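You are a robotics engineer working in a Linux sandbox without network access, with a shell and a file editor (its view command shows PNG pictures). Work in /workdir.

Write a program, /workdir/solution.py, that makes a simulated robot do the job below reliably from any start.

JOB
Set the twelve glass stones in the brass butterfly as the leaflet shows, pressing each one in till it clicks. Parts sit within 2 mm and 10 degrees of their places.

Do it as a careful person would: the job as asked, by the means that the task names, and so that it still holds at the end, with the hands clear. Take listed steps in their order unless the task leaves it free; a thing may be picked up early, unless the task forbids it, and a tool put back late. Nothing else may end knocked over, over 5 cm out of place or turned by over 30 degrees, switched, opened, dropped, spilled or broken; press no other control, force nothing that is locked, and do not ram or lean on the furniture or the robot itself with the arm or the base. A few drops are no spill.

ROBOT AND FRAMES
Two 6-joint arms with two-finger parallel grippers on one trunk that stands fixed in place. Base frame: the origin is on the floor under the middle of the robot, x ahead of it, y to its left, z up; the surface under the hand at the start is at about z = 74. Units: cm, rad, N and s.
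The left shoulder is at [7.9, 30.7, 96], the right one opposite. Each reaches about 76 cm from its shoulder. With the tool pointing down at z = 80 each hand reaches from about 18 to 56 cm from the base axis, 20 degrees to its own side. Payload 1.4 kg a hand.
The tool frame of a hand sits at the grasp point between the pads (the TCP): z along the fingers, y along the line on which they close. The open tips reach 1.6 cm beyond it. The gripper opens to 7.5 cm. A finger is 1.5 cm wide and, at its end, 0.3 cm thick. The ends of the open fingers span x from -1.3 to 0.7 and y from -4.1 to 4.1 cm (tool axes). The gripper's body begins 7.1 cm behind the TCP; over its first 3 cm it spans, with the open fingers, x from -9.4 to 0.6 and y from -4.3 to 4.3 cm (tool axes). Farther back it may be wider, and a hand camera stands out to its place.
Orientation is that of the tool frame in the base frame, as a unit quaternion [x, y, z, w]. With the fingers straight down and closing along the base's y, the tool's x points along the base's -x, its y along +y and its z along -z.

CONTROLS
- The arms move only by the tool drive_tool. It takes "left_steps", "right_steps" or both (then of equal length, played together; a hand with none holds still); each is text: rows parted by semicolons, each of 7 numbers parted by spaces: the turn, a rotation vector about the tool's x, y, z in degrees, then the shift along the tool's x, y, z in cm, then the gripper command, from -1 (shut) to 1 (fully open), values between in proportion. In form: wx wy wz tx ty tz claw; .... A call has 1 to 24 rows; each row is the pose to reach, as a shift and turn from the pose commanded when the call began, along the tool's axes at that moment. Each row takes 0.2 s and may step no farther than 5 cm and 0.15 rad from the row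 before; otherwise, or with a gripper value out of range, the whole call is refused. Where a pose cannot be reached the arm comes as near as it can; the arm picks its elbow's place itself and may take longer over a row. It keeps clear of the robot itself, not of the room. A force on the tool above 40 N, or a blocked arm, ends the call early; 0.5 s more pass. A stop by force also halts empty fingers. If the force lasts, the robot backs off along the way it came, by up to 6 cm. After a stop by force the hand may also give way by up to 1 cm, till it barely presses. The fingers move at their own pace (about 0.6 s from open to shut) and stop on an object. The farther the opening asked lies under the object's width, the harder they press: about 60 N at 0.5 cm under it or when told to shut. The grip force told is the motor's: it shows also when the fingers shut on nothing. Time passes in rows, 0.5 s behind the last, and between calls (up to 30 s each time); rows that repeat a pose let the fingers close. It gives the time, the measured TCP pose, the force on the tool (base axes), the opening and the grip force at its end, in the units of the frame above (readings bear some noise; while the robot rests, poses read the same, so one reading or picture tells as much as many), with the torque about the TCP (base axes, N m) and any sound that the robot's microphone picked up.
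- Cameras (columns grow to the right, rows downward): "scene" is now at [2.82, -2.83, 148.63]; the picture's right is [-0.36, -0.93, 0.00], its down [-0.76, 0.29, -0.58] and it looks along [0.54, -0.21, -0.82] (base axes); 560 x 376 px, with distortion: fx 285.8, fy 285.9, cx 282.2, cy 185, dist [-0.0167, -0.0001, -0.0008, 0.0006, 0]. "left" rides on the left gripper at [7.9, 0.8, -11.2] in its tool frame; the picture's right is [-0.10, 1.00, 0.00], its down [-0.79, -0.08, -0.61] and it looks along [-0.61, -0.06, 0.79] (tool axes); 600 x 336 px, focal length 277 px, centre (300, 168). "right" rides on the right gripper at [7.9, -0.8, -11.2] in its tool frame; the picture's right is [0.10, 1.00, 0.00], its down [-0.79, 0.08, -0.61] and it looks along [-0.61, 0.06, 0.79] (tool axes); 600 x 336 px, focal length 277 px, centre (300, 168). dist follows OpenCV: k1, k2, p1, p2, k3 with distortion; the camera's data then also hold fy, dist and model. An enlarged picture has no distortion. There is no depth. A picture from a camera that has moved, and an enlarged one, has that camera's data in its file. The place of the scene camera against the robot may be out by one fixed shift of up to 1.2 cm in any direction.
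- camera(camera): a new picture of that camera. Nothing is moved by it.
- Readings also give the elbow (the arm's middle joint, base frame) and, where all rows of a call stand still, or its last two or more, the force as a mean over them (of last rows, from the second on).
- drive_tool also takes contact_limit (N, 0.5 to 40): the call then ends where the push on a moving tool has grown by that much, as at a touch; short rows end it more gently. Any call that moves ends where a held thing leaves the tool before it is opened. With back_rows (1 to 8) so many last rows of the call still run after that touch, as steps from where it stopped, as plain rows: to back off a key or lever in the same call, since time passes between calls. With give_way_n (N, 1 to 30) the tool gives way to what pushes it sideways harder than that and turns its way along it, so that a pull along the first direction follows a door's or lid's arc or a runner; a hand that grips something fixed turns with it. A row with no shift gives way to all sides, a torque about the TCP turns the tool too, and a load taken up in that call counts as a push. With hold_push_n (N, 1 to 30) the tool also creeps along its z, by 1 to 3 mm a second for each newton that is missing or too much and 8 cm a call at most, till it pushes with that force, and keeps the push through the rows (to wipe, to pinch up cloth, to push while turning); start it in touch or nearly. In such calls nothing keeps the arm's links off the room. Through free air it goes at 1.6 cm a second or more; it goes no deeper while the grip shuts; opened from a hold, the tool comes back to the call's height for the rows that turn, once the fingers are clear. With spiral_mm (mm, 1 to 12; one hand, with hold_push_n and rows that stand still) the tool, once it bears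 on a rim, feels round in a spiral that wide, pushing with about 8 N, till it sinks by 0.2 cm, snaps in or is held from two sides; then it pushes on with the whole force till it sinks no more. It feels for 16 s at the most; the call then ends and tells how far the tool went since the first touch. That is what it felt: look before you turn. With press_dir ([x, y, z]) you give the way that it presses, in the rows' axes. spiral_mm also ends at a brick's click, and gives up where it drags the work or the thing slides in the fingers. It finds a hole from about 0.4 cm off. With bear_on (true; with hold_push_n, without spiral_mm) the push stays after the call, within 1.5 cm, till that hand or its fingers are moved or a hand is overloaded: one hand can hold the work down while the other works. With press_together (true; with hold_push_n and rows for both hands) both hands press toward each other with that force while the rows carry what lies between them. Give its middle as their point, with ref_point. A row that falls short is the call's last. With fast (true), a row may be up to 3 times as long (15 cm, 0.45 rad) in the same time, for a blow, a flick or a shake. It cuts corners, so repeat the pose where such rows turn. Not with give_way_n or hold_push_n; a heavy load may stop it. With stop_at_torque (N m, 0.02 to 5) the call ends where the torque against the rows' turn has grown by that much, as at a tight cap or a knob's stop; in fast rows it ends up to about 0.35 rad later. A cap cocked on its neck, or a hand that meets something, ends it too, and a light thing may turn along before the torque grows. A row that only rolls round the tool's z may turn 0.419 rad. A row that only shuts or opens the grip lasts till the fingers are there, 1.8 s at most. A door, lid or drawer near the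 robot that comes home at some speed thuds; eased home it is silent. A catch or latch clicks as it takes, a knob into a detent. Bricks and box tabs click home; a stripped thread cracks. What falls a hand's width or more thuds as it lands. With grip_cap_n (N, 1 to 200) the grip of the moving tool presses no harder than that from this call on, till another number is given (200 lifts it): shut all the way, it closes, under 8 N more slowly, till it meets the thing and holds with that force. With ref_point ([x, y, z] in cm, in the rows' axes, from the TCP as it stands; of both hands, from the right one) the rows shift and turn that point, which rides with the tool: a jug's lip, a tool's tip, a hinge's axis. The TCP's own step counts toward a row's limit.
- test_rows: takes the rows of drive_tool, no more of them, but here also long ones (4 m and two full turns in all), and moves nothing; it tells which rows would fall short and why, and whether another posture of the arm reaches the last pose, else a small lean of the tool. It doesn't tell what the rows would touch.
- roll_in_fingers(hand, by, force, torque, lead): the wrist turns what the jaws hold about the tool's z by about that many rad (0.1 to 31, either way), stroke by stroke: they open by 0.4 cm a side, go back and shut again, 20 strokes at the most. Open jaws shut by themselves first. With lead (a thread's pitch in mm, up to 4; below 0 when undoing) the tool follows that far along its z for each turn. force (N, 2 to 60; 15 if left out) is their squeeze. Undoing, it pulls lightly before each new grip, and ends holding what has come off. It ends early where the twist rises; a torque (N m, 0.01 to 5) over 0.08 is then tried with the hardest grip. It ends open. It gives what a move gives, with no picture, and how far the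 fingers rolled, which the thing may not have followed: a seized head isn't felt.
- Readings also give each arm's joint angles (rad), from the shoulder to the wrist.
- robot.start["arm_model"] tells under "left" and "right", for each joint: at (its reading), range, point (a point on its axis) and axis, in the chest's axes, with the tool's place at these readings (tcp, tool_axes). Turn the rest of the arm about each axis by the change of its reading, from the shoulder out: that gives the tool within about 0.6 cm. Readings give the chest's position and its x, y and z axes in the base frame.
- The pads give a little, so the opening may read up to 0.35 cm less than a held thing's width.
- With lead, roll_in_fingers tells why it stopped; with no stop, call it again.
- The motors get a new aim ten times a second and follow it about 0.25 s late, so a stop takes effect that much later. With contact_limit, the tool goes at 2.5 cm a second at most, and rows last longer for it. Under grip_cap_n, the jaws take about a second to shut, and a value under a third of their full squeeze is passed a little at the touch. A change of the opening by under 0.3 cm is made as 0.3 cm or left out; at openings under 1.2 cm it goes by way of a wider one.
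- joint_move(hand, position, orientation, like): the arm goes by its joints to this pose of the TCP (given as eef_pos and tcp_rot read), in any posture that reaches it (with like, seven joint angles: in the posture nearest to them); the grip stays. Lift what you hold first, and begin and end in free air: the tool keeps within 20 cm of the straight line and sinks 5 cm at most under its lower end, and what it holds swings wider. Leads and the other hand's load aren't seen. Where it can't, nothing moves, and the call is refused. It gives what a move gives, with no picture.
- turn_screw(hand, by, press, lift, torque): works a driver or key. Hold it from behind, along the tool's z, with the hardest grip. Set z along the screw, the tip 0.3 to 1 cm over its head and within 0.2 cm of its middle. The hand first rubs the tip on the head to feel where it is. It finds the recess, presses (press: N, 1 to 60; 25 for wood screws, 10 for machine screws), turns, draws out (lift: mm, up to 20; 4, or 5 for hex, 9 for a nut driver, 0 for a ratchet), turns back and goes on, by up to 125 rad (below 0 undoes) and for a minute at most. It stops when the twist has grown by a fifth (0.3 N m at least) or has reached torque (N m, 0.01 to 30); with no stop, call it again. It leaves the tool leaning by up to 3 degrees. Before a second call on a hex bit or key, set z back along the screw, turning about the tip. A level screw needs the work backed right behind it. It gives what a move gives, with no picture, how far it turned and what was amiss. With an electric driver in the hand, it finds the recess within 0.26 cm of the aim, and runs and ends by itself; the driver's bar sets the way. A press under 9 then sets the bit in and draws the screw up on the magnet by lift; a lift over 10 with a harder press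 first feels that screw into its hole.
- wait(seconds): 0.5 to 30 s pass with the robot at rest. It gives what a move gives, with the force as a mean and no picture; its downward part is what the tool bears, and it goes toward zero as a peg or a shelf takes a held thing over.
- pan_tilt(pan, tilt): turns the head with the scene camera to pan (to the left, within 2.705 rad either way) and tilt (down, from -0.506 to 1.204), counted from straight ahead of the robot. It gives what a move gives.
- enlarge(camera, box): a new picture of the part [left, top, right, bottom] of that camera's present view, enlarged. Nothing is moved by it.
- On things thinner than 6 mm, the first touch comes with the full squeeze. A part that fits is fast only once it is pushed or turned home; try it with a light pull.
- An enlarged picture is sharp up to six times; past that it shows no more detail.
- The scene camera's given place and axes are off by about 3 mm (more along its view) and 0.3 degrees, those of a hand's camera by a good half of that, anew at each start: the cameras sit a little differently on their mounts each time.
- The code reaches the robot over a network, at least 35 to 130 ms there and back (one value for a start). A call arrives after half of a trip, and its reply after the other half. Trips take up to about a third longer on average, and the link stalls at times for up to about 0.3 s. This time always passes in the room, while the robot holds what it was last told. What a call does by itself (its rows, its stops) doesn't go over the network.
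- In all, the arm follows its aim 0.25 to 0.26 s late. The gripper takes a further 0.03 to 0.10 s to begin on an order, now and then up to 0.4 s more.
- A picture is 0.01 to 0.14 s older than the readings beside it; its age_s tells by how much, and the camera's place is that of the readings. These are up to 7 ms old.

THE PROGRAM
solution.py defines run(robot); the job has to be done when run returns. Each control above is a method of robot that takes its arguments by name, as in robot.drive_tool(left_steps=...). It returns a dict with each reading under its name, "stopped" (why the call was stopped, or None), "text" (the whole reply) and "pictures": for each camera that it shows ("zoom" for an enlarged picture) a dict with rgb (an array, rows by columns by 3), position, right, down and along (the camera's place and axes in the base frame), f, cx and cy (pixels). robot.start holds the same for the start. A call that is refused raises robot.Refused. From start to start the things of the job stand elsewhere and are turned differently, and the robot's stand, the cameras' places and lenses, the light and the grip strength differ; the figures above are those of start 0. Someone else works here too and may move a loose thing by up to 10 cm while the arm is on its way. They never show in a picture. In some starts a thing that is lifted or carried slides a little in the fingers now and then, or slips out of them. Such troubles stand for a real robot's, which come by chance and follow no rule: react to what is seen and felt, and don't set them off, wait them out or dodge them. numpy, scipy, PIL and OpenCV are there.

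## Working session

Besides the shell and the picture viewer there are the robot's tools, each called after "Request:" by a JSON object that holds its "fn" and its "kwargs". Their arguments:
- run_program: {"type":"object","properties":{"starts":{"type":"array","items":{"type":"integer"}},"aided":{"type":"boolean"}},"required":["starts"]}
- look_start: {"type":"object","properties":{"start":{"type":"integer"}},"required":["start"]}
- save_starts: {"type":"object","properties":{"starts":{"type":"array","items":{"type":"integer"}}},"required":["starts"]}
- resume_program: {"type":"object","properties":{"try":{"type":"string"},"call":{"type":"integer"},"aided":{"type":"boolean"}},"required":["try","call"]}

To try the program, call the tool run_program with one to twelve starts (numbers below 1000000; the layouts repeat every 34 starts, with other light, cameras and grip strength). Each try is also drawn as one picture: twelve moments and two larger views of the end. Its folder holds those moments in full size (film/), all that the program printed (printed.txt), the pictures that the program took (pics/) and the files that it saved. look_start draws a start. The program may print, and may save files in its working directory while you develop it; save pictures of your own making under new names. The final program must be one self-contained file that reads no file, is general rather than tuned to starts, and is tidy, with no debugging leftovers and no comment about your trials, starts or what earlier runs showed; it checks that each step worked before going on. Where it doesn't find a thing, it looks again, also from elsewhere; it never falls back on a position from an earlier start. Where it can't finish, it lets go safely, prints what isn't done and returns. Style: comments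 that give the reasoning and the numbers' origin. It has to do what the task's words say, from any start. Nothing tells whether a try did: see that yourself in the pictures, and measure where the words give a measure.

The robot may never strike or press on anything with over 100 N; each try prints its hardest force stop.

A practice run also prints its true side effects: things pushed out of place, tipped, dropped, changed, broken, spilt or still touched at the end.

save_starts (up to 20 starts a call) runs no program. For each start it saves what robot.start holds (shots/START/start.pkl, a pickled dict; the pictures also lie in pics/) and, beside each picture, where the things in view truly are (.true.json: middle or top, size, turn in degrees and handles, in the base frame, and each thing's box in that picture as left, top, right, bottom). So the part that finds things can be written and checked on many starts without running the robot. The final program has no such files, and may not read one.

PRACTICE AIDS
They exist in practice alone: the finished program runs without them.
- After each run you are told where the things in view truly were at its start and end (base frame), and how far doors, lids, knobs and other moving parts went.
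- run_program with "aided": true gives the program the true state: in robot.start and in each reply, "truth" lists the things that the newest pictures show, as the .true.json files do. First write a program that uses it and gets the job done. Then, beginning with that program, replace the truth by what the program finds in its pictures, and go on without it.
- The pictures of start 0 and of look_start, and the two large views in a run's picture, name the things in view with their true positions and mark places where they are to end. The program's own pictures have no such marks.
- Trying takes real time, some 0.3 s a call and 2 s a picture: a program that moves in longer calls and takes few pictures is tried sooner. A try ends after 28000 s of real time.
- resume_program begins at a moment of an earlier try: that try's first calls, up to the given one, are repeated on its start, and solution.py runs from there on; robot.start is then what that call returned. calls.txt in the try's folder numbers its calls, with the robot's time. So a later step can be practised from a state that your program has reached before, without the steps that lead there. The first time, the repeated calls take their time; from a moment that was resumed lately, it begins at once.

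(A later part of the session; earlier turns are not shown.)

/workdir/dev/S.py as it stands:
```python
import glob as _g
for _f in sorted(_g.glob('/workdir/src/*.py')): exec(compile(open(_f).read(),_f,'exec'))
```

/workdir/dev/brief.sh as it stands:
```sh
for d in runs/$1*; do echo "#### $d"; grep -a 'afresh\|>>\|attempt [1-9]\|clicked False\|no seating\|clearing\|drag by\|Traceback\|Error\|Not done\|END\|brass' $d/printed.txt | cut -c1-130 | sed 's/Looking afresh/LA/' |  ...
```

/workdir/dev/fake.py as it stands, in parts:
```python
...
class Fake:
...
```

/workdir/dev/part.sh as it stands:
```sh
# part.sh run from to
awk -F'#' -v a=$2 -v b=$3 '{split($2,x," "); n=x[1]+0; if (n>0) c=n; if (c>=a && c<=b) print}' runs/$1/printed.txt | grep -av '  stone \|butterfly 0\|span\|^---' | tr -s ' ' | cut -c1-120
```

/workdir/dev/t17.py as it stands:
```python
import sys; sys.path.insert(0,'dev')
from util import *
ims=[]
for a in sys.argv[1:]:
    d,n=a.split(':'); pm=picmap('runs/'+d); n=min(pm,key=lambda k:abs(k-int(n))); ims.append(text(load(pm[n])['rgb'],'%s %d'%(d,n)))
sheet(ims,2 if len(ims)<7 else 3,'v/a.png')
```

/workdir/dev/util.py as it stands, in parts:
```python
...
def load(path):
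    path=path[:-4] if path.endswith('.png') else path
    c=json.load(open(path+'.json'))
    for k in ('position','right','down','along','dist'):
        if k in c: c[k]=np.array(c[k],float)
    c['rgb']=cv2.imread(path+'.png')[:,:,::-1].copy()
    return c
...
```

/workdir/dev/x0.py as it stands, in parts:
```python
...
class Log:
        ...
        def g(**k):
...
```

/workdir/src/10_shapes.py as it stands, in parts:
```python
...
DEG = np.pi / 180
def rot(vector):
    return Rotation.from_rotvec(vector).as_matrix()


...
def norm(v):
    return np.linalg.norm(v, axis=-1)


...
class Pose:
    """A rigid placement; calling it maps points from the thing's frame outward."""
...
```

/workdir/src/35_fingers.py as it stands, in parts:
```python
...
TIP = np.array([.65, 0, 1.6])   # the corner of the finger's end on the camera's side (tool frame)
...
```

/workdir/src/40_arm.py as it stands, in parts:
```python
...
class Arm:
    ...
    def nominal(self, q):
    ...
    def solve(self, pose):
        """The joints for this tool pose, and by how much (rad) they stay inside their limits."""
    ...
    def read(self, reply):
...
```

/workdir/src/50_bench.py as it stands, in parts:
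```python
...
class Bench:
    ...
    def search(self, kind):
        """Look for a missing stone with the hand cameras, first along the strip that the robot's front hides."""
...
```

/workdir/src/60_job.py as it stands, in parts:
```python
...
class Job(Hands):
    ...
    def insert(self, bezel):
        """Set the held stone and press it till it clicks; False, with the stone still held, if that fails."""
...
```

```bash
cd /workdir && sh dev/brief.sh 019 | cut -c1-900; sh dev/part.sh 019_start6 290 470
```

```text
#### runs/019_start10
#74 drag by green right cost 0.9;#133 drag by green right cost 0.9;#414 no seating inf;LA: the hand does not get to its place.;#578 no seating inf;#661 drag by green right cost 0.9;END done 12 calls 687 real 1060 cpu 125;
#### runs/019_start17
#122 drag by blue right cost 0.6;#149 clearing green;#233 attempt 0 clicked False;#242 attempt 1 clicked True;#387 attempt 0 clicked False;#400 attempt 1 clicked False;#414 attempt 2 clicked False;#426 attempt 3 clicked True;LA: the hand does not get to its place.;END done 12 calls 686 real 1060 cpu 126;
#### runs/019_start19
#93 drag by black right cost 0.2;#143 drag by black right cost 0.0;#174 clearing white;#382 no seating inf;#612 drag by black right cost 0.2;END done 12 calls 640 real 942 cpu 111;
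#### runs/019_start26
#91 drag by pink right cost 1.7;#137 drag by blue left cost 1.6;#197 attempt 0 clicked False;#209 attempt 1 clicked False;#209 no seating inf;LA: the hand does not get to its place.;#320 clearing white;#485 no seating inf;#603 no seating inf;#685 no seating inf;#740 drag by pink right cost 1.7;#772 drag by pink right cost 1.6;#804 drag by pink right cost 1.6;#830 drag by pink right cost 1.6;#858 drag by pink right cost 1.6;#885 drag by pink right cost 1.6;#912 drag by pink right cost 1.6;#939 drag by pink right cost 1.6;#969 drag by pink right cost 1.6;END done 12 calls 995 real 1438 cpu 166;
#### runs/019_start29
#69 drag by black right cost 0.4;#141 no seating inf;#182 clearing red;#232 clearing pink;#442 no seating inf;#464 no seating inf;#567 drag by black right cost 0.4;END done 12 calls 594 real 947 cpu 130;
#### runs/019_start30
LA: the purple stone is no longer where it was seen.;#96 drag by blue right cost 0.8;#153 attempt 0 clicked False;#163 attempt 1 clicked False;#163 no seating inf;#233 clearing green;#283 clearing pink;#364 no seating inf;#483 no seating inf;#661 drag by blue right cost 0.6;END done 12 calls 689 real 1106 cpu 149;
#### runs/019_start6
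#85 drag by blue right cost 0.6;#116 clearing green;#158 no seating inf;#196 attempt 0 clicked False;#208 attempt 1 clicked False;#208 no seating inf;#336 attempt 0 clicked False;LA: the hand does not get to its place.;#398 attempt 0 clicked False;LA: the hand does not get to its place.;#466 attempt 0 clicked False;LA: the hand does not get to its place.;#529 attempt 0 clicked False;LA: the hand does not get to its place.;#608 attempt 0 clicked False;LA: the hand does not get to its place.;#671 attempt 0 clicked False;LA: the hand does not get to its place.;#737 attempt 0 clicked False;#750 attempt 1 clicked False;#764 attempt 2 clicked False;#764 no seating inf;LA: the hand does not get to its place.;LA: the hand does not get to its place.;#919 no seating inf;#1184 no seating inf;#1206 no seating inf;#1305 drag by blue right cost 0.6;END done 12 calls 1332 real 2310 cpu 341;
#### runs/019_start8
#37 no seating inf;#64 no seating inf;#120 no seating inf;#153 clearing green;LA: the hand camera does not find the butterfly where it was.;LA: the hand camera does not find the butterfly where it was.;#284 no seating inf;#403 no seating inf;END done 12 calls 612 real 940 cpu 120;
#290 width 2.62 [0.09 0.06 0.07]
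#292 held [-0.06 -0.01 -0.08] rot [-0. -0. 0.] score 1.45
#292 seating cost 0.0 lean 16 q [-0.06 0.81 1.49 0.5 0. -0.05]
#297 held [0. 0. 0.] rot [0. 0. 0.] score 1.22
#297 sight 967 [-0.02 -0.16 -0.13] [-0.1 0. -0.2]
#297 lead 170 slope 0.20 doubt 0.28
#304 press 10 False [0.8, 0.3, 12.7] [-0.18 -0.01 -0.06]
#305 press 16 True [1.4, 0.3, 17.7] [-0.23 -0.05 -0.28]
#306 attempt 0 clicked True
#309 == bezel 3 blue
#312 found blue [ 32.14 -20.65 74.35] tilt 0 score 1.30 rival 0.79 TRUE [ 32.2 -21.6 74.7] 0
#313 grasp cost 0.0 lean 16 q [ 0.33 0.28 2.49 0.05 0.02 -0.09] width 2.7
#316 again [-0.09 -0.04 -0.05] tilt 0 score 1.15 colour 0.66
#319 width 2.62 [ 0.05 -0. -0. ]
#321 held [-0.09 -0.01 -0.07] rot [-0. -0. -0.] score 1.54
#321 seating cost 0.0 lean 16 q [ 0.15 0.92 1.29 0.6 -0.06 0.17]
#326 held [0. 0. 0.] rot [0. 0. 0.] score 0.95
#326 sight 788 [-0.01 0.05 -0.06] [0. 0.2 0.4]
#326 lead 181 slope 0.20 doubt 0.30
#333 press 10 False [-3.1, -0.2, 16.8] [0.08 0.13 1.09]
#334 press 16 False [0.0, 0.3, 20.5] [0.03 0.09 0.91]
#335 press 22 False [-1.8, -0.1, 26.6] [-0.26 0.1 0.59]
#336 attempt 0 clicked False
#339 held [0. 0. 0.] rot [0. 0. 0.] score 0.94
#339 sight 889 [ 0.04 -0.02 -0.1 ] [-0.1 0. 0. ]
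#339 lead 1 slope 0.20 doubt 0.30
Looking afresh: the hand does not get to its place.
#345 put down at [ 42. -20. 74.95] lean 16 tilt 0 cost 0.9
#367 found pink [ 42.53 -11.88 75. ] tilt 1 score 0.76 rival 0.46 TRUE [ 42.3 -12.8 75.5] 0
#368 found white [ 56.72 -22.36 74.12] tilt 88 score 0.61 rival 0.65 TRUE [ 56.1 -23.1 75. ] 90
#369 found pink [49.79 2.61 74.43] tilt 57 score 0.57 rival 0.44 TRUE [49.5 1.7 75.1] 53
#370 found white [ 79.71 -58.4 74.52] tilt 167 score 0.38 rival 0.65 TRUE [ 41.4 -43.5 74.7] 0
#371 found white [60.42 32.19 74.37] tilt 3 score 0.44 rival 0.65 TRUE [ 56.1 -23.1 75. ] 90
#374 found blue [ 41.85 -20.1 75.04] tilt 0 score 1.28 rival 0.67 TRUE [ 41.9 -21. 75.5] 0
#375 grasp cost 0.0 lean 16 q [ 0.26 0.51 2.06 0.24 0. -0.02] width 2.7
#378 again [-0.02 0. -0.02] tilt 0 score 1.18 colour 0.52
#381 width 2.62 [0.11 0.02 0.01]
#383 held [-0.1 -0.01 -0.1 ] rot [-0. 0. -0.] score 1.45
#383 seating cost 0.0 lean 16 q [ 0.15 0.93 1.27 0.61 -0.05 0.16]
#388 held [0. 0. 0.] rot [0. 0. 0.] score 1.05
#388 sight 891 [-0.1 -0.15 -0.12] [-0. 0. -0.1]
#388 lead 181 slope 0.20 doubt 0.30
#395 press 10 False [1.0, 0.3, 17.3] [0.07 0.11 1.13]
#396 press 16 False [1.3, -0.5, 22.2] [-0.02 0.09 0.96]
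#397 press 22 False [-2.5, 0.2, 27.0] [-0.29 0.03 0.65]
#398 attempt 0 clicked False
#401 held [0. 0. 0.] rot [0. 0. 0.] score 1.02
#401 sight 875 [-0.04 0.1 -0.09] [-0. 0. 0.1]
#401 lead 1 slope 0.20 doubt 0.30
Looking afresh: the hand does not get to its place.
#407 put down at [ 44. -18. 74.95] lean 16 tilt 0 cost 0.8
#430 found pink [ 42.37 -11.84 75.29] tilt 2 score 0.75 rival 0.47 TRUE [ 42.3 -12.8 75.5] 0
#431 found white [ 56.82 -22.57 73.98] tilt 88 score 0.61 rival 0.65 TRUE [ 56.1 -23.3 75. ] 90
#432 found pink [49.16 2.56 75.46] tilt 56 score 0.63 rival 0.45 TRUE [49.5 1.7 75.1] 53
#433 found white [ 79.77 -58.45 74.46] tilt 170 score 0.34 rival 0.65 TRUE [ 41.4 -43.5 74.7] 0
#434 found white [60.51 32.21 74.35] tilt 45 score 0.47 rival 0.65 TRUE [ 56.1 -23.3 75. ] 90
#437 found blue [ 43.77 -18.07 75.05] tilt 0 score 1.24 rival 0.69 TRUE [ 43.9 -19. 75.5] 0
#438 grasp cost 0.0 lean 16 q [ 0.3 0.58 1.94 0.29 0. -0.03] width 2.7
#441 again [ 0.03 -0.03 -0.02] tilt 0 score 1.17 colour 0.49
#449 width 2.62 [ 0.01 0.02 -0.04]
#451 held [-0.01 -0.01 -0.06] rot [-0. 1. 0.] score 1.40
#451 seating cost 0.0 lean 17 q [ 0.15 0.92 1.28 0.6 -0.05 0.16]
#456 held [0. 0. 0.] rot [0. 0. 0.] score 1.04
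#456 sight 893 [-0.12 -0.12 -0.12] [-0.1 0. -0.1]
#456 lead 181 slope 0.20 doubt 0.31
#463 press 10 False [-5.3, -0.6, 16.2] [0.13 0.18 1.09]
#464 press 16 False [-4.1, 0.1, 20.5] [0.07 0.16 0.94]
#465 press 22 False [-0.6, 0.3, 26.2] [-0.19 0.18 0.62]
#466 attempt 0 clicked False
#469 held [0. 0. 0.] rot [0. 0. 0.] score 0.95
#469 sight 892 [ 0.04 -0.12 -0.07] [-0. 0. -0.1]
#469 lead 1 slope 0.20 doubt 0.31
Looking afresh: the hand does not get to its place.
```

```bash
cd /workdir && sh dev/part.sh 019_start6 0 135 | head -70; grep -a '  stone' runs/019_start6/printed.txt | head -40; python3 dev/t17.py 019_start6:325 019_start6:326 019_start6:338 019_start6:368
```

```text
#17 found white [ 55.5 -21.28 75.09] tilt 12 score 0.76 rival 0.65 TRUE [ 55.9 -22.4 74.7] 90
#18 found white [ 60.86 -14.33 74.21] tilt 89 score 0.66 rival 0.65 TRUE [ 60.3 -15.2 75. ] 90
#19 found pink [49.55 2.58 74.86] tilt 54 score 0.61 rival 0.55 TRUE [49.4 1.7 75.1] 53
#20 found white [ 80.28 -58.82 73.93] tilt 169 score 0.36 rival 0.65 TRUE [ 55.9 -22.4 74.7] 90
#21 found white [61.06 32.55 73.58] tilt 3 score 0.45 rival 0.65 TRUE [ 60.3 -15.2 75. ] 90
#21 == bezel 0 black
#31 calibrated right 5 [ 0. 0.4 -0.1 2.7 0.1 0.6] [ 1.11 0.77 -0.5 ] [-0.15 0.19 0. ] 1.9
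#34 found pink [ 50.85 -18.59 74.38] tilt 0 score 1.02 rival 0.68 TRUE [ 50.9 -19.6 74.7] 0
#35 grasp cost 5.5 lean 16 q [ 0.25 0.82 1.53 0.52 -0.17 0.64] width 1.8
#38 again [ 0. -0.09 -0.14] tilt 1 score 0.89 colour 0.80
#46 width 1.68 [-0.08 0.12 -0. ]
#48 held [-0.02 -0.01 -0.04] rot [-0. 1. -0.] score 1.52
#49 put down at [ 42. -12. 74.95] lean 16 tilt 1 cost 0.4
#61 found white [ 55.95 -21.72 74.37] tilt 89 score 1.04 rival 0.72 TRUE [ 55.9 -22.4 74.7] 90
#62 grasp cost 15.1 lean 4 q [ 0.12 1.2 0.79 1.04 -0.04 0.59] width 1.4
#66 again [ 0.14 -0.04 -0.05] tilt 88 score 1.07 colour 1.00
#74 width 1.25 [-0.32 0.08 -0.19]
#76 held [-0.15 -0.03 -0.15] rot [-3. -1. 0.] score 1.15
#77 put down at [ 42. -42. 74.41] lean 52 tilt 40 cost 4.7
#85 drag by blue right cost 0.6
#89 sight 914 [-0.11 0.05 -0.14] [-0.3 -0. -0. ]
#94 width 3.17 of 3.19
#112 found pink [ 42.07 -12.05 75.39] tilt 2 score 0.78 rival 0.48 TRUE [ 42.1 -13. 75.5] 0
#113 found white [ 55.98 -22.39 74.59] tilt 75 score 0.64 rival 0.65 TRUE [ 55.9 -23.2 75. ] 90
#114 found pink [49.43 2.57 75.05] tilt 54 score 0.56 rival 0.44 TRUE [49.4 1.7 75.1] 53
#115 found white [ 79.88 -58.54 74.26] tilt 45 score 0.36 rival 0.65 TRUE [ 41.4 -43.5 74.7] 0
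#116 found white [60.33 32.13 74.48] tilt 11 score 0.44 rival 0.65 TRUE [ 55.9 -23.2 75. ] 90
#116 clearing green
#120 found green [ 57.91 -27.11 74.77] tilt 14 score 0.82 rival 0.46 TRUE [ 57.8 -28. 75.3] 15
#121 grasp cost 5.7 lean 20 q [ 0.07 0.98 1.22 0.61 -0.22 0.63] width 2.2
#124 again [-0.03 -0.18 0.01] tilt 14 score 0.79 colour 0.83
#132 width 2.05 [-0.06 0.05 -0.05]
#134 held [ 0.01 -0.02 -0.16] rot [-3. 0. -0.] score 0.93
#135 put down at [ 40. -50. 74.21] lean 8 tilt 4 cost 1.1
#16   stone blue [ 32.33 -20.83] 0.99
#16   stone green [ 64.67 -18.83] 0.99
#16   stone green [ 44.83 -31.  ] 0.98
#16   stone blue [ 41.17 -22.33] 0.98
#16   stone red [31.   -6.33] 0.95
#16   stone black [ 66.33 -12.33] 0.95
#16   stone purple [ 34.67 -41.17] 0.91
#16   stone red [ 40.33 -35.33] 0.91
#16   stone pink [ 50.33 -18.33] 0.71
#17   stone white [ 56.17 -21.67] 0.54
#19   stone pink [49.33  2.5 ] 0.43
#111   stone blue [ 32.33 -20.83] 0.99
#111   stone green [ 58.5  -27.33] 0.99
#111   stone green [ 44.83 -31.  ] 0.98
#111   stone blue [ 41.17 -22.33] 0.98
#111   stone red [31.   -6.33] 0.95
#111   stone black [ 62.  -21.5] 0.93
#111   stone purple [ 34.67 -41.17] 0.91
#111   stone red [ 40.33 -35.33] 0.91
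#111   stone white [ 41.67 -42.83] 0.67
#112   stone pink [ 42.   -12.17] 0.56
#114   stone pink [49.17  2.5 ] 0.44
#366   stone green [ 44.67 -30.83] 0.98
#366   stone blue [ 42.67 -20.67] 0.97
#366   stone red [31.   -6.33] 0.95
#366   stone red [ 40.33 -35.33] 0.91
#366   stone green [ 40.5 -50. ] 0.82
#366   stone white [ 41.67 -42.83] 0.68
#367   stone pink [ 42.33 -11.83] 0.54
#369   stone pink [49.17  2.5 ] 0.38
#429   stone green [ 44.67 -30.83] 0.98
#429   stone blue [ 44.67 -18.5 ] 0.98
#429   stone red [31.   -6.33] 0.95
#429   stone red [ 40.33 -35.33] 0.91
#429   stone green [ 40.5 -50. ] 0.82
#429   stone white [ 41.67 -42.83] 0.68
#430   stone pink [ 42.33 -11.83] 0.55
#432   stone pink [49.33  2.5 ] 0.39
#497   stone blue [ 44.5  -18.33] 0.99
#497   stone green [ 44.67 -30.83] 0.98
```

View /workdir/v/a.png

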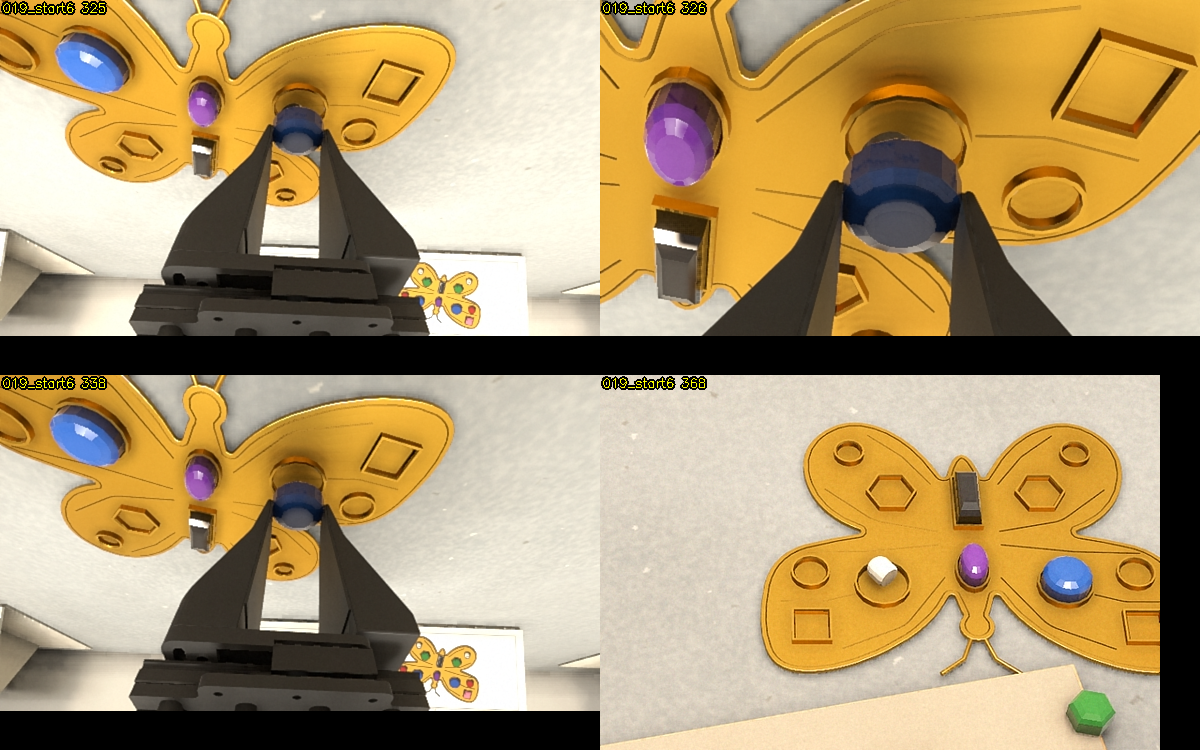

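```bash
cd /workdir && for s in 10 17 26; do echo "## $s"; grep -a -B7 -A3 'afresh' runs/019_start$s/printed.txt | tr -s ' ' | cut -c1-130; done; python3 - <<'E'
import re,glob,numpy as np
for d in sorted(glob.glob('runs/01[79]_*')):
    L=open(d+'/printed.txt',errors='ignore').read().split('\n')
    ins=False
    for l in L:
        if ' butterfly ' in l: ins=True
        elif not ('stone' in l or 'found' in l or 'bezel' in l and 'brass' in l): ins=False
        m=re.search(r'found (\w+) \[([^\]]*)\] tilt (\d+) score ([\d.]+) rival ([\d.]+) TRUE \[([^\]]*)\]',l)
        if ins and m:
            p=np.array(m[2].split(),float);t=np.array(m[6].split(),float)
            print(m[1],'T' if np.linalg.norm((p-t)[:2])<2.2 else 'F',m[4],file=open('/tmp/g.txt','a'))
E
sort /tmp/g.txt | awk '{k=$1" "$2; a[k]=a[k]" "$3} END{for(k in a) print k":"a[k]}' | sort; rm /tmp/g.txt
```

```text
## 10
#431 again [-0.03 0.06 -0.1 ] tilt 1 score 1.02 colour 0.97
#439 width 1.67 [-0.12 0.06 -0.01]
#441 held [-0.03 0. 0.06] rot [-1. -0. -0.] score 1.42
#441 seating cost 0.1 lean 29 q [ 0.36 1.04 1.1 0.49 -0.09 0.14]
#446 held [0. 0. 0.] rot [0. 0. 0.] score 0.97
#446 sight 513 [ 0.83 0.07 -0.06] [-0.1 -0.1 -0.4]
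#446 lead 184 slope 0.20 doubt 0.41
Looking afresh: the hand does not get to its place.
#452 put down at [40. -8. 74.82] lean 28 tilt 1 cost 0.9
#464 butterfly 0.67 887 [57.26 -1.06 73.72] -86.96730025726828
#474 stone green [41.67 8.17] 0.99
## 17
#439 again [ 0.14 0.05 -0.01] tilt 1 score 1.29 colour 0.97
#447 width 1.65 [-0.11 0.03 0.01]
#449 held [ 0.05 0.01 -0.13] rot [ 0. -0. -0.] score 1.47
#449 seating cost 0.1 lean 24 q [-0.52 1.01 1.13 0.51 0.04 -0.05]
#453 held [0. 0. 0.] rot [0. 0. 0.] score 1.01
#453 sight 944 [ 0.54 0.14 -0.06] [ 0.1 -0.2 -0.2]
#453 lead 171 slope 0.20 doubt 0.37
Looking afresh: the hand does not get to its place.
#459 put down at [44. 14. 73.83] lean 24 tilt 0 cost 0.8
#472 butterfly 0.69 901 [53.26 -5.15 73.55] -84.02533113537406
#482 stone green [ 52.17 -19.67] 0.98
## 26
#225 again [-0.03 -0.03 -0.02] tilt 3 score 0.71 colour 0.88
#228 width 1.16 [-0. -0. 0.03]
#230 held [ 0.17 0.01 -0.01] rot [-0. -1. -1.] score 1.44
#230 seating cost 0.4 lean 28 q [-0.37 1.11 0.96 0.58 0.12 -0.23]
#235 held [0. 0. 0.] rot [0. 0. 0.] score 1.00
#235 sight 942 [ 0. 0.13 -0.11] [ 0.1 -0.2 0.1]
#235 lead 60 slope 0.15 doubt 0.25
Looking afresh: the hand does not get to its place.
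#241 put down at [38. -4. 74.5] lean 28 tilt 0 cost 2.1
#253 butterfly 0.86 1072 [57.61 11.73 73.41] 83.72808716731454
#262 stone blue [40.5 10.17] 1.0
black T: 0.59 0.93 0.99 1.06 1.07 1.31
blue T: 0.99 0.99 1.00 1.15 1.22 1.24 1.27 1.28 1.31 1.31 1.35
green T: 1.01 1.01 1.02 1.02 1.04 1.07 1.07 1.12 1.16 1.19 1.20 1.22 1.25 1.26 1.28 1.29 1.31 1.32 1.36 1.39 1.42 1.46 1.47 1.47 1.48 1.48 1.54 1.54
pink F: 0.54
pink T: 0.56 0.57 0.57 0.59 0.60 0.61 0.61 0.61 0.63 0.63 0.70 0.70 0.73 0.74 0.75 0.75 0.75 0.75 0.75 0.76 0.77 0.78 0.78 0.79 0.81 0.83 0.83 0.85 0.86 0.89 0.89 0.91 0.92 0.92 0.93 0.94 0.95 0.96 0.99 1.00 1.04 1.05 1.14 1.21
purple T: 0.85
red T: 1.20 1.27 1.29 1.30 1.31 1.32 1.33 1.33 1.33 1.34 1.35 1.36 1.36 1.37 1.37 1.37 1.37 1.37 1.38 1.38 1.38 1.38 1.38 1.39 1.39 1.39 1.40 1.40 1.41 1.41 1.43 1.43 1.43 1.44 1.44 1.45 1.45 1.46 1.46 1.46 1.47 1.50 1.50
white F: 0.07 0.08 0.09 0.14 0.16 0.17 0.17 0.17 0.18 0.18 0.19 0.19 0.19 0.19 0.20 0.22 0.23 0.24 0.24 0.26 0.27 0.28 0.29 0.30 0.31 0.31 0.33 0.33 0.34 0.34 0.35 0.35 0.35 0.35 0.36 0.36 0.36 0.37 0.38 0.41 0.44 0.44 0.44 0.44 0.45 0.46 0.47 0.47 0.48 0.50 0.61
white T: 0.12 0.32 0.37 0.61 0.61 0.61 0.61 0.62 0.63 0.63 0.64 0.65 0.66 0.66 0.67 0.76 0.80 0.87 0.92 0.92 1.18 1.18 1.20 1.20 1.23 1.23 1.24 1.24 1.27 1.27 1.28 1.28 1.29 1.33 1.34 1.34 1.36 1.38 1.38 1.38 1.40 1.40 1.41 1.43 1.43 1.44 1.45 1.47 1.48
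```

```bash
cd /workdir && cat > dev/t40.py <<'E'
import sys,pickle,numpy as np
sys.path.insert(0,'dev')
np.set_printoptions(precision=2,suppress=True,linewidth=170)
d,a,b=sys.argv[1],int(sys.argv[2]),int(sys.argv[3])
L=pickle.load(open('runs/%s/log.pkl'%d,'rb'))
for i in range(a,b+1):
    name,k,r,p=L[i-1]
    if name!='drive_tool': print(i,name); continue
    s='right' if 'right_steps' in k else 'left'
    rows=k[s+'_steps'].split(';')
    print(i,s[0],len(rows),np.array(rows[-1].split(),float),np.array(r[s+'_eef_pos']),r[s+'_force'],r[s+'_grip_width'])
E
python3 dev/t40.py 019_start10 442 453; python3 dev/t40.py 019_start17 450 459; python3 dev/t40.py 019_start26 231 241;  python3 dev/t17.py 019_start10:445 019_start10:446 019_start17:452 019_start17:453 019_start26:234 019_start26:235
```

```text
442 r 3 [ 0.1   0.45 -0.01 -0.47 -0.13 -1.12 -1.  ] [40.   -8.87 80.74] [-0.3, -0.6, -2.1] 1.67
443 r 16 [  8.4    0.18  14.1  -13.12 -10.76   8.58  -1.  ] [ 59.03 -10.93  80.99] [-8.8, -3.7, 0.5] 1.67
444 r 5 [-0.72  0.2  -1.02  1.9   0.34  2.94 -1.  ] [ 59.17 -10.68  77.9 ] [4.2, 2.1, 0.8] 1.67
445 enlarge
446 enlarge
447 r 6 [ -2.4  -12.8    2.86  -1.53  -0.16  -0.05  -1.  ] [ 59.74 -10.96  77.01] [3.3, 1.7, 0.2] 1.67
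448 r 4 [ 0.42  0.23 -0.41  0.05  0.26  0.34 -1.  ] [ 59.69 -10.79  77.  ] [-2.0, -1.0, 0.9] 1.67
449 r 4 [-0.43 -0.66 -0.54 -0.45 -0.23  0.04 -1.  ] [ 59.75 -10.94  77.06] [-3.6, -0.9, -0.7] 1.67
450 r 4 [ 0.39  0.6   0.56  0.57  0.24  0.35 -1.  ] [ 59.68 -10.76  77.  ] [-4.7, -1.8, 1.6] 1.67
451 r 4 [-0.53 -1.42  0.43 -1.37 -0.07 -0.71 -1.  ] [ 60.67 -10.61  77.85] [1.7, 1.5, -0.3] 1.67
452 test_rows
453 joint_move
450 l 11 [-18.63   2.1  -36.48   6.57  24.81  -1.37  -1.  ] [54.37  2.52 80.9 ] [-5.6, 3.3, -0.7] 1.65
451 l 4 [ 0.63  0.15  0.88  1.37 -0.18  2.21 -1.  ] [54.5   2.5  78.87] [3.4, -2.5, 0.5] 1.65
452 enlarge
453 enlarge
454 l 6 [  2.07 -12.96  -1.06  -1.12   0.41  -0.64  -1.  ] [54.61  3.02 78.03] [3.0, -2.5, 0.0] 1.65
455 l 4 [-0.24  0.3  -0.4  -0.01 -0.17  0.38 -1.  ] [54.57  2.98 77.99] [-1.4, 0.3, 0.8] 1.65
456 l 4 [ 0.22 -1.38 -0.19 -0.98  0.05 -0.35 -1.  ] [54.6   3.04 78.06] [-1.5, 0.6, -1.5] 1.65
457 l 4 [-0.35  1.15  1.2   1.01 -0.09  0.72 -1.  ] [54.47  2.87 78.  ] [-3.6, 1.6, 0.9] 1.65
458 l 4 [ 0.34 -0.93 -1.15 -0.81  0.12 -0.38 -1.  ] [55.45  2.55 78.8 ] [1.1, -1.2, -0.7] 1.65
459 test_rows
231 l 2 [ 0.01  0.48  0.13 -0.32 -0.   -0.92 -1.  ] [37.91 -4.89 80.93] [0.3, -0.4, -2.1] 1.16
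232 l 13 [-19.86   0.72 -35.49  -2.87  26.94   3.16  -1.  ] [60.33 10.37 81.41] [-6.9, 2.9, -0.2] 1.16
233 l 5 [ 0.16  0.12  1.    1.85 -0.24  2.86 -1.  ] [60.31 10.3  78.56] [-1.6, 0.6, 1.9] 1.16
234 enlarge
235 enlarge
236 l 5 [ 5.67  5.97 -3.83 -0.07  0.26  0.33 -1.  ] [60.46 10.43 77.74] [-7.4, 2.3, 0.8] 1.16
237 l 4 [-0.02 -0.33  0.13  0.01 -0.02  0.1  -1.  ] [60.48 10.44 77.6 ] [-8.1, 2.6, 1.0] 1.16
238 l 4 [ 0.37 -1.29  0.75 -0.99 -0.07 -1.02 -1.  ] [60.65 10.64 78.05] [2.7, -1.5, 0.0] 1.16
239 l 4 [-1.01  2.35 -0.41  1.5  -0.04  1.05 -1.  ] [60.21 10.61 77.48] [-11.4, 4.2, 0.9] 1.16
240 l 4 [ 1.01 -2.4   0.54 -1.72 -0.14 -1.27 -1.  ] [60.89 10.42 78.28] [0.2, -0.7, -0.9] 1.16
241 test_rows
```

View /workdir/v/a.png

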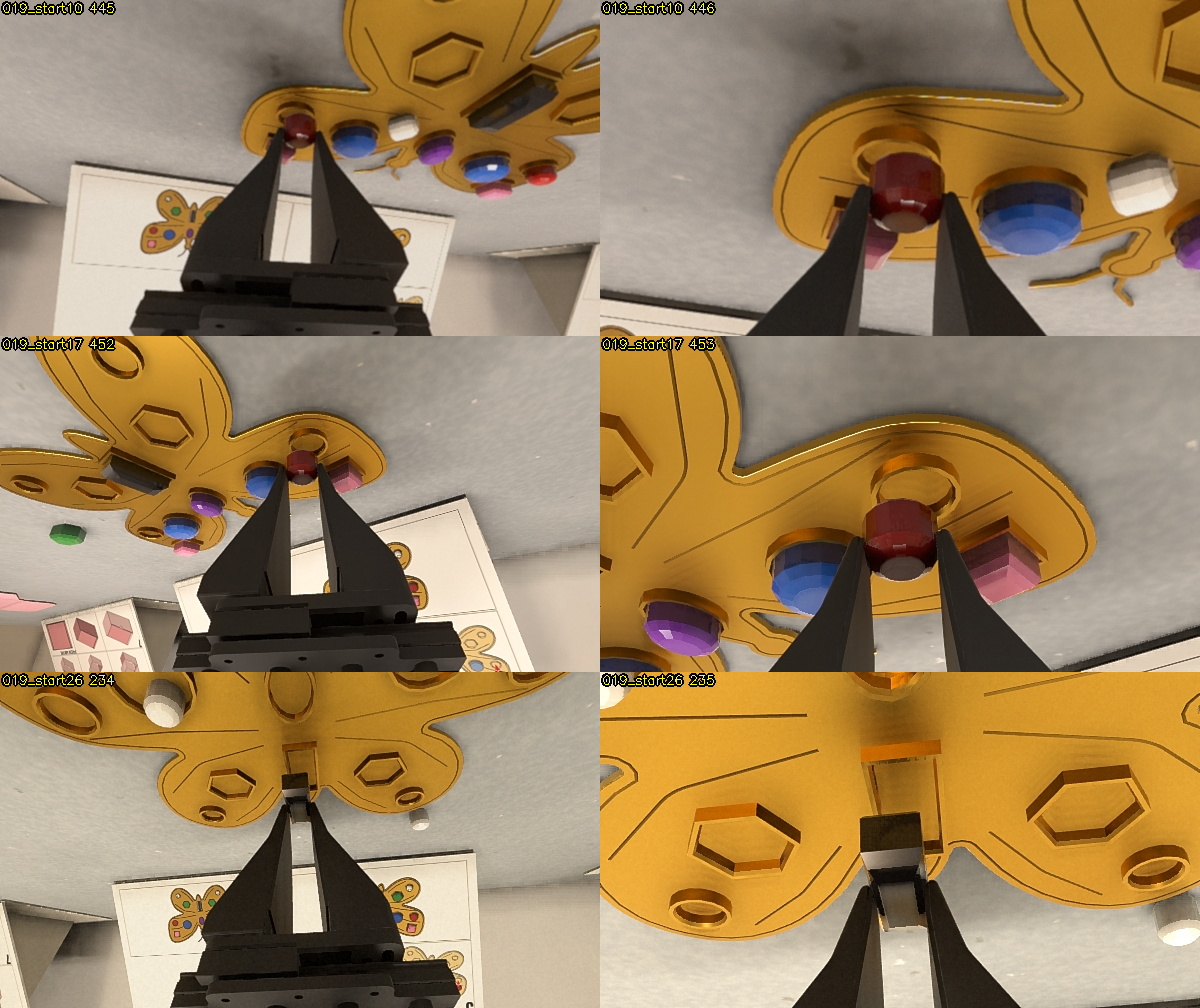

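```bash
cd /workdir && cat dev/util.py | head -60; cat dev/fake.py | head -60; ls dev
```

```text
import numpy as np, cv2, json, pickle, glob
from scipy.spatial.transform import Rotation as Rot
np.set_printoptions(precision=3,suppress=True,linewidth=170)
def load(path):
    path=path[:-4] if path.endswith('.png') else path
    c=json.load(open(path+'.json'))
    for k in ('position','right','down','along','dist'):
        if k in c: c[k]=np.array(c[k],float)
    c['rgb']=cv2.imread(path+'.png')[:,:,::-1].copy()
    return c
def proj(c,P):
    d=np.asarray(P)-c['position']; z=d@c['along']
    return np.stack([c['cx']+c['f']*(d@c['right'])/z,c['cy']+c['f']*(d@c['down'])/z],-1)
def save(p,im): cv2.imwrite(p,np.ascontiguousarray(im[:,:,::-1]))
KINDS=['black','purple','blue','pink','red','green','white']
def kind(t): return [k for k in KINDS if k in t['name']][0]
def dataset(tag,runs=None):
    out=[]
    for d in runs or sorted(glob.glob('runs/008_start*')):
        idx,T=pickle.load(open(d+'/idx.pkl','rb')); L=pickle.load(open(d+'/log.pkl','rb'))
        files=sorted(f for f in glob.glob(d+'/pics/*.png') if '/000_' not in f)
        calls=[i+1 for i,l in enumerate(L) if l[3]]
        m=dict(zip(calls,files))
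        out+=[(m[n],t) for k,n,t in idx if k==tag]
    return out
def sheet(ims,cols,path):
    h=max(i.shape[0] for i in ims); w=max(i.shape[1] for i in ims)
    W=np.zeros(((len(ims)+cols-1)//cols*h,cols*w,3),np.uint8)
    for k,i in enumerate(ims): W[k//cols*h:k//cols*h+i.shape[0],k%cols*w:k%cols*w+i.shape[1]]=i
    save(path,W)
def crop(im,uv,half,size):
    s=size/(2*half); M=np.array([[s,0,-(uv[0]-half)*s],[0,s,-(uv[1]-half)*s]])
    return cv2.warpAffine(np.ascontiguousarray(im).astype(np.uint8),M,(size,size),flags=cv2.INTER_CUBIC)
def text(im,t,y=12,c=(255,255,0)):
    cv2.putText(im,t,(2,y),0,.42,(0,0,0),3); cv2.putText(im,t,(2,y),0,.42,c,1); return im
def picmap(d):
    L=pickle.load(open(d+'/log.pkl','rb')); key=lambda f:int(f.split('/')[-1].split('_')[0]); files=sorted((f for f in glob.glob(d+'/pics/*.png') if '/000_' not in f),key=key)
    return dict(zip([i+1 for i,l in enumerate(L) if l[3]],files))
def draw(v,st,T,size=150,half=2.1,wire=True):
    M=np.array([0,0,.7]); c=v.project(T(M)); h=half*v.scale(T(M)); im=crop(v.rgb,c,h,size); seen=st.facing(T.inv(v.pose.p))
    if wire:
        for a,b in ((v.project(T(st.ends[seen>0]))-c+h)*size/2/h*16).astype(np.int32): cv2.line(im,a,b,(255,255,0),1,cv2.LINE_AA,4)
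    return im
import sys; sys.path.insert(0,'dev')
from util import *
import S; from S import *
S.note=lambda *a:print(*a); S.truth=lambda *a:''; S.rel=lambda *a:''
class Fake:
    Refused=KeyError
    def __init__(s,start=0): s.start=pickle.load(open(f'shots/{start}/start.pkl','rb'))
    def test_rows(s,**k): return {'text':'ok'}
def surveyed(d,n):
    """the job after the survey whose butterfly zoom is call n"""
    pm=picmap(d); J=Job(Fake()); pics=iter([View(load(pm[k])) for k in sorted(pm) if n-1<=k<n+14])
    J.look=lambda *a:next(pics); J.lens=1
    for a in J.arms: a.parked=a.calibrated=True
    return J
S.py
ba1.pkl
bias.pkl
body.pkl
body2.pkl
brief.sh
cal.pkl
e1.py
e2.py
e3.py
e4.py
e5.py
fake.py
fit_hand.pkl
lib0.py
lines.pkl
mosaic.npy
outline0.npy
part.sh
poses6.pkl
reach.py
show.sh
t1.py
t10.py
t11.py
t12.py
t13.py
t14.py
t15.py
t16.py
t17.py
t18.py
t19.py
t2.py
t20.py
t21.py
t22.py
t23.py
t24.py
t25.py
t26.py
t27.py
t28.py
t29.py
t3.py
t30.py
t31.py
t32.py
t33.py
t34.py
t35.py
t36.py
t37.py
t3b.py
t4.py
t40.py
t5.py
t6.py
t7.py
t8.py
t9.py
util.py
vis0.py
x0.py
x1.py
x2.py
x3.py
x4.py
x5.py
x6.py
x7.py
x8.py
```

```bash
cd /workdir && cat > dev/joints.py <<'E'
import sys; sys.path.insert(0,'dev')
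from fake import *
def trace(d):
    """per drive call: (n, side, rows, aim, q, force)"""
    L=pickle.load(open('runs/%s/log.pkl'%d,'rb')); F=Fake()
    arms={s:Arm(F,s) for s in ('left','right')}; cmd={}; out=[]
    first=L[0][2]
    for i,(name,k,r,p) in enumerate(L):
        if 'left_eef_pos' not in r: continue
        for s,a in arms.items():
            if s not in cmd and not(name=='drive_tool' and s+'_steps' in k): a.read(r); 
        if name=='joint_move':
            s=k['hand']; cmd[s]=Pose(Rotation.from_quat(k['orientation']).as_matrix(),k['position'])
        if name!='drive_tool': continue
        s='right' if 'right_steps' in k else 'left'; a=arms[s]
        rows=np.array([x.split() for x in k[s+'_steps'].split(';')],float)
        if s not in cmd:
            cmd[s]=None
        a.read(r)
        step=Pose(rot(rows[-1,:3]*DEG),rows[-1,3:6])
        if cmd[s] is None: cmd[s]=a.nominal(a.q)   # unknown start: take the reading
        else: cmd[s]=cmd[s]@step
        out.append((i+1,s,len(rows),a.solve(cmd[s])[0],a.q.copy(),np.array(r[s+'_force']),a.nominal(a.q)(TIP),a.width))
    return out
if __name__=='__main__':
    np.set_printoptions(precision=1,suppress=True,linewidth=170)
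    last=None
    for n,s,k,aim,q,f,tip,w in trace(sys.argv[1]):
        if int(sys.argv[2])<=n<=int(sys.argv[3]): print(n,s[0],k,'daim',(aim-last[0])*1e3,'dq',(q-last[1])*1e3,'aim-q',(aim-q)*1e3,'dtip',((tip-last[2])*10))
        last=aim,q,tip
E
cat src/*.py > dev/S.py; python3 dev/joints.py 019_start10 443 451;python3 dev/joints.py 019_start17 450 458; python3 dev/joints.py 019_start26 232 240
```

```text
443 r 16 daim [-210.7  593.3 -996.8  411.3  -45.3   61.6] dq [-205.8  554.8 -980.9  403.1  -41.9   54. ] aim-q [-11.2  33.9 -25.9  10.    0.8   4. ] dtip [190.9 -21.1   2.6]
444 r 5 daim [  3.9  47.   53.1 -98.1  11.1 -14.2] dq [  2.9  54.7  22.7 -78.6   2.7  -5.1] aim-q [-10.1  26.2   4.5  -9.4   9.2  -5.2] dtip [  1.4   2.5 -30.9]
447 r 6 daim [ -12.6 -122.1  309.8 -416.1   16.    23.1] dq [ -13.6  -96.1  308.9 -396.8   16.1   10. ] aim-q [ -9.1   0.1   5.4 -28.7   9.2   8. ] dtip [ 8.5 -1.5 -8.2]
448 r 4 daim [  7.6  16.8 -23.8  12.6 -11.5  -1.1] dq [ 3.5  0.6 -0.7  0.1 -1.9  2. ] aim-q [ -5.   16.4 -17.8 -16.3  -0.5   4.8] dtip [-0.5  1.7 -0.1]
449 r 4 daim [ -6.9   0.2  -4.8  -8.3  10.3 -15.5] dq [-3.4  0.3 -4.9  7.2  3.9 -7. ] aim-q [ -8.4  16.2 -17.6 -31.8   5.9  -3.7] dtip [ 0.6 -1.5  0.6]
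450 r 4 daim [ 6.6 13.3 -4.2  2.7 -9.5 15.7] dq [ 4.1  1.7 -1.1  0.7 -3.7  5.1] aim-q [ -5.9  27.9 -20.7 -29.8   0.    7. ] dtip [-0.7  1.8 -0.6]
451 r 4 daim [ -6.7 -23.6  -3.4   0.7   9.7   0.7] dq [ -4.1  -1.8 -13.8 -22.7   1.7   1.9] aim-q [ -8.4   6.1 -10.2  -6.5   8.    5.7] dtip [10.5  1.7  8.7]
450 l 11 daim [ 463.3  222.3 -365.3  165.5  107.9 -228.2] dq [ 456.8  178.2 -348.5  154.5  103.3 -219.9] aim-q [ 12.1  26.8 -20.2   8.7   0.5  -2.6] dtip [204.4 150.4   4.9]
451 l 4 daim [ -0.9  33.   43.7 -74.7 -10.6  14.5] dq [  1.3  31.5  25.1 -60.1  -1.9   2. ] aim-q [ 9.9 28.4 -1.5 -5.8 -8.2  9.8] dtip [  1.3  -0.2 -20.3]
454 l 6 daim [  19.  -151.5  344.6 -420.7  -38.    -0.2] dq [  18.4 -117.5  340.  -401.8  -33.5    8.9] aim-q [ 10.4  -5.6   3.  -24.7 -12.8   0.8] dtip [ 3.5  3.3 -7.8]
455 l 4 daim [ -4.3  17.1 -23.6  11.9   6.8 -10.2] dq [-1.3  0.7  0.2 -0.   2.2 -4.9] aim-q [  7.3  10.9 -20.7 -12.8  -8.2  -4.5] dtip [-0.4 -0.4 -0.4]
456 l 4 daim [  3.3 -11.9  -4.2  -8.   -4.7  -0.9] dq [ 2.5 -0.7 -2.7  5.1 -3.8 -2. ] aim-q [  8.1  -0.3 -22.2 -26.   -9.1  -3.4] dtip [0.2 0.6 0.7]
457 l 4 daim [-6.6 24.8 -4.5 -0.1  9.6 15.9] dq [-5.1  0.9  0.3  0.2  3.7  1.9] aim-q [  6.5  23.6 -27.  -26.2  -3.1  10.6] dtip [-1.3 -1.6 -0.6]
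458 l 4 daim [  6.6 -11.9  -4.7   0.   -9.6 -15. ] dq [  5.1   0.3 -17.2 -20.   -3.7  -6.9] aim-q [  8.   11.4 -14.5  -6.2  -9.1   2.5] dtip [10.3 -3.6  8.2]
232 l 13 daim [ 470.2  459.4 -793.   362.7  116.7 -209.9] dq [ 469.3  419.1 -790.2  369.   102.8 -201.1] aim-q [  4.8  26.6 -22.6  11.5  10.3  -7.5] dtip [225.  153.6   4.8]
233 l 5 daim [  -5.9   36.5   65.8 -100.3   -0.5   12.1] dq [ -1.9  33.   51.7 -86.2   2.1   0.1] aim-q [ 0.8 30.1 -8.5 -2.6  7.8  4.6] dtip [ -0.2  -0.7 -28.5]
236 l 5 daim [  48.3  126.  -260.2  209.2 -141.6  -27.7] dq [  39.7  118.3 -220.4  172.9 -123.8  -14. ] aim-q [  9.3  37.8 -48.3  33.7 -10.1  -9.1] dtip [-0.3 -0.2 -8.2]
237 l 4 daim [ -1.   -6.3  17.7 -16.9   2.1   1.4] dq [  0.4   8.1 -11.2   6.    0.1  -1.9] aim-q [  7.9  23.5 -19.5  10.8  -8.   -5.8] dtip [ 0.2  0.1 -1.4]
238 l 4 daim [  2.7 -17.7 -12.1   6.4  -1.8  15.3] dq [  5.5  -1.2 -14.8  13.7  -5.5   3.9] aim-q [  5.1   7.  -16.8   3.5  -4.4   5.6] dtip [1.7 1.9 4.5]
239 l 4 daim [ -9.1  28.9  -5.7  20.8  10.8 -15.3] dq [ -3.5  16.7 -16.   22.6   3.7  -5.8] aim-q [-0.4 19.2 -6.5  1.7  2.6 -3.8] dtip [-4.8 -0.2 -5.7]
240 l 4 daim [  6.6 -12.8 -36.8   4.7  -9.5  15.3] dq [  0.6  -0.1 -25.5  -1.3  -1.4   5.9] aim-q [  5.6   6.5 -17.7   7.7  -5.5   5.5] dtip [ 7.2 -2.   8. ]
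```

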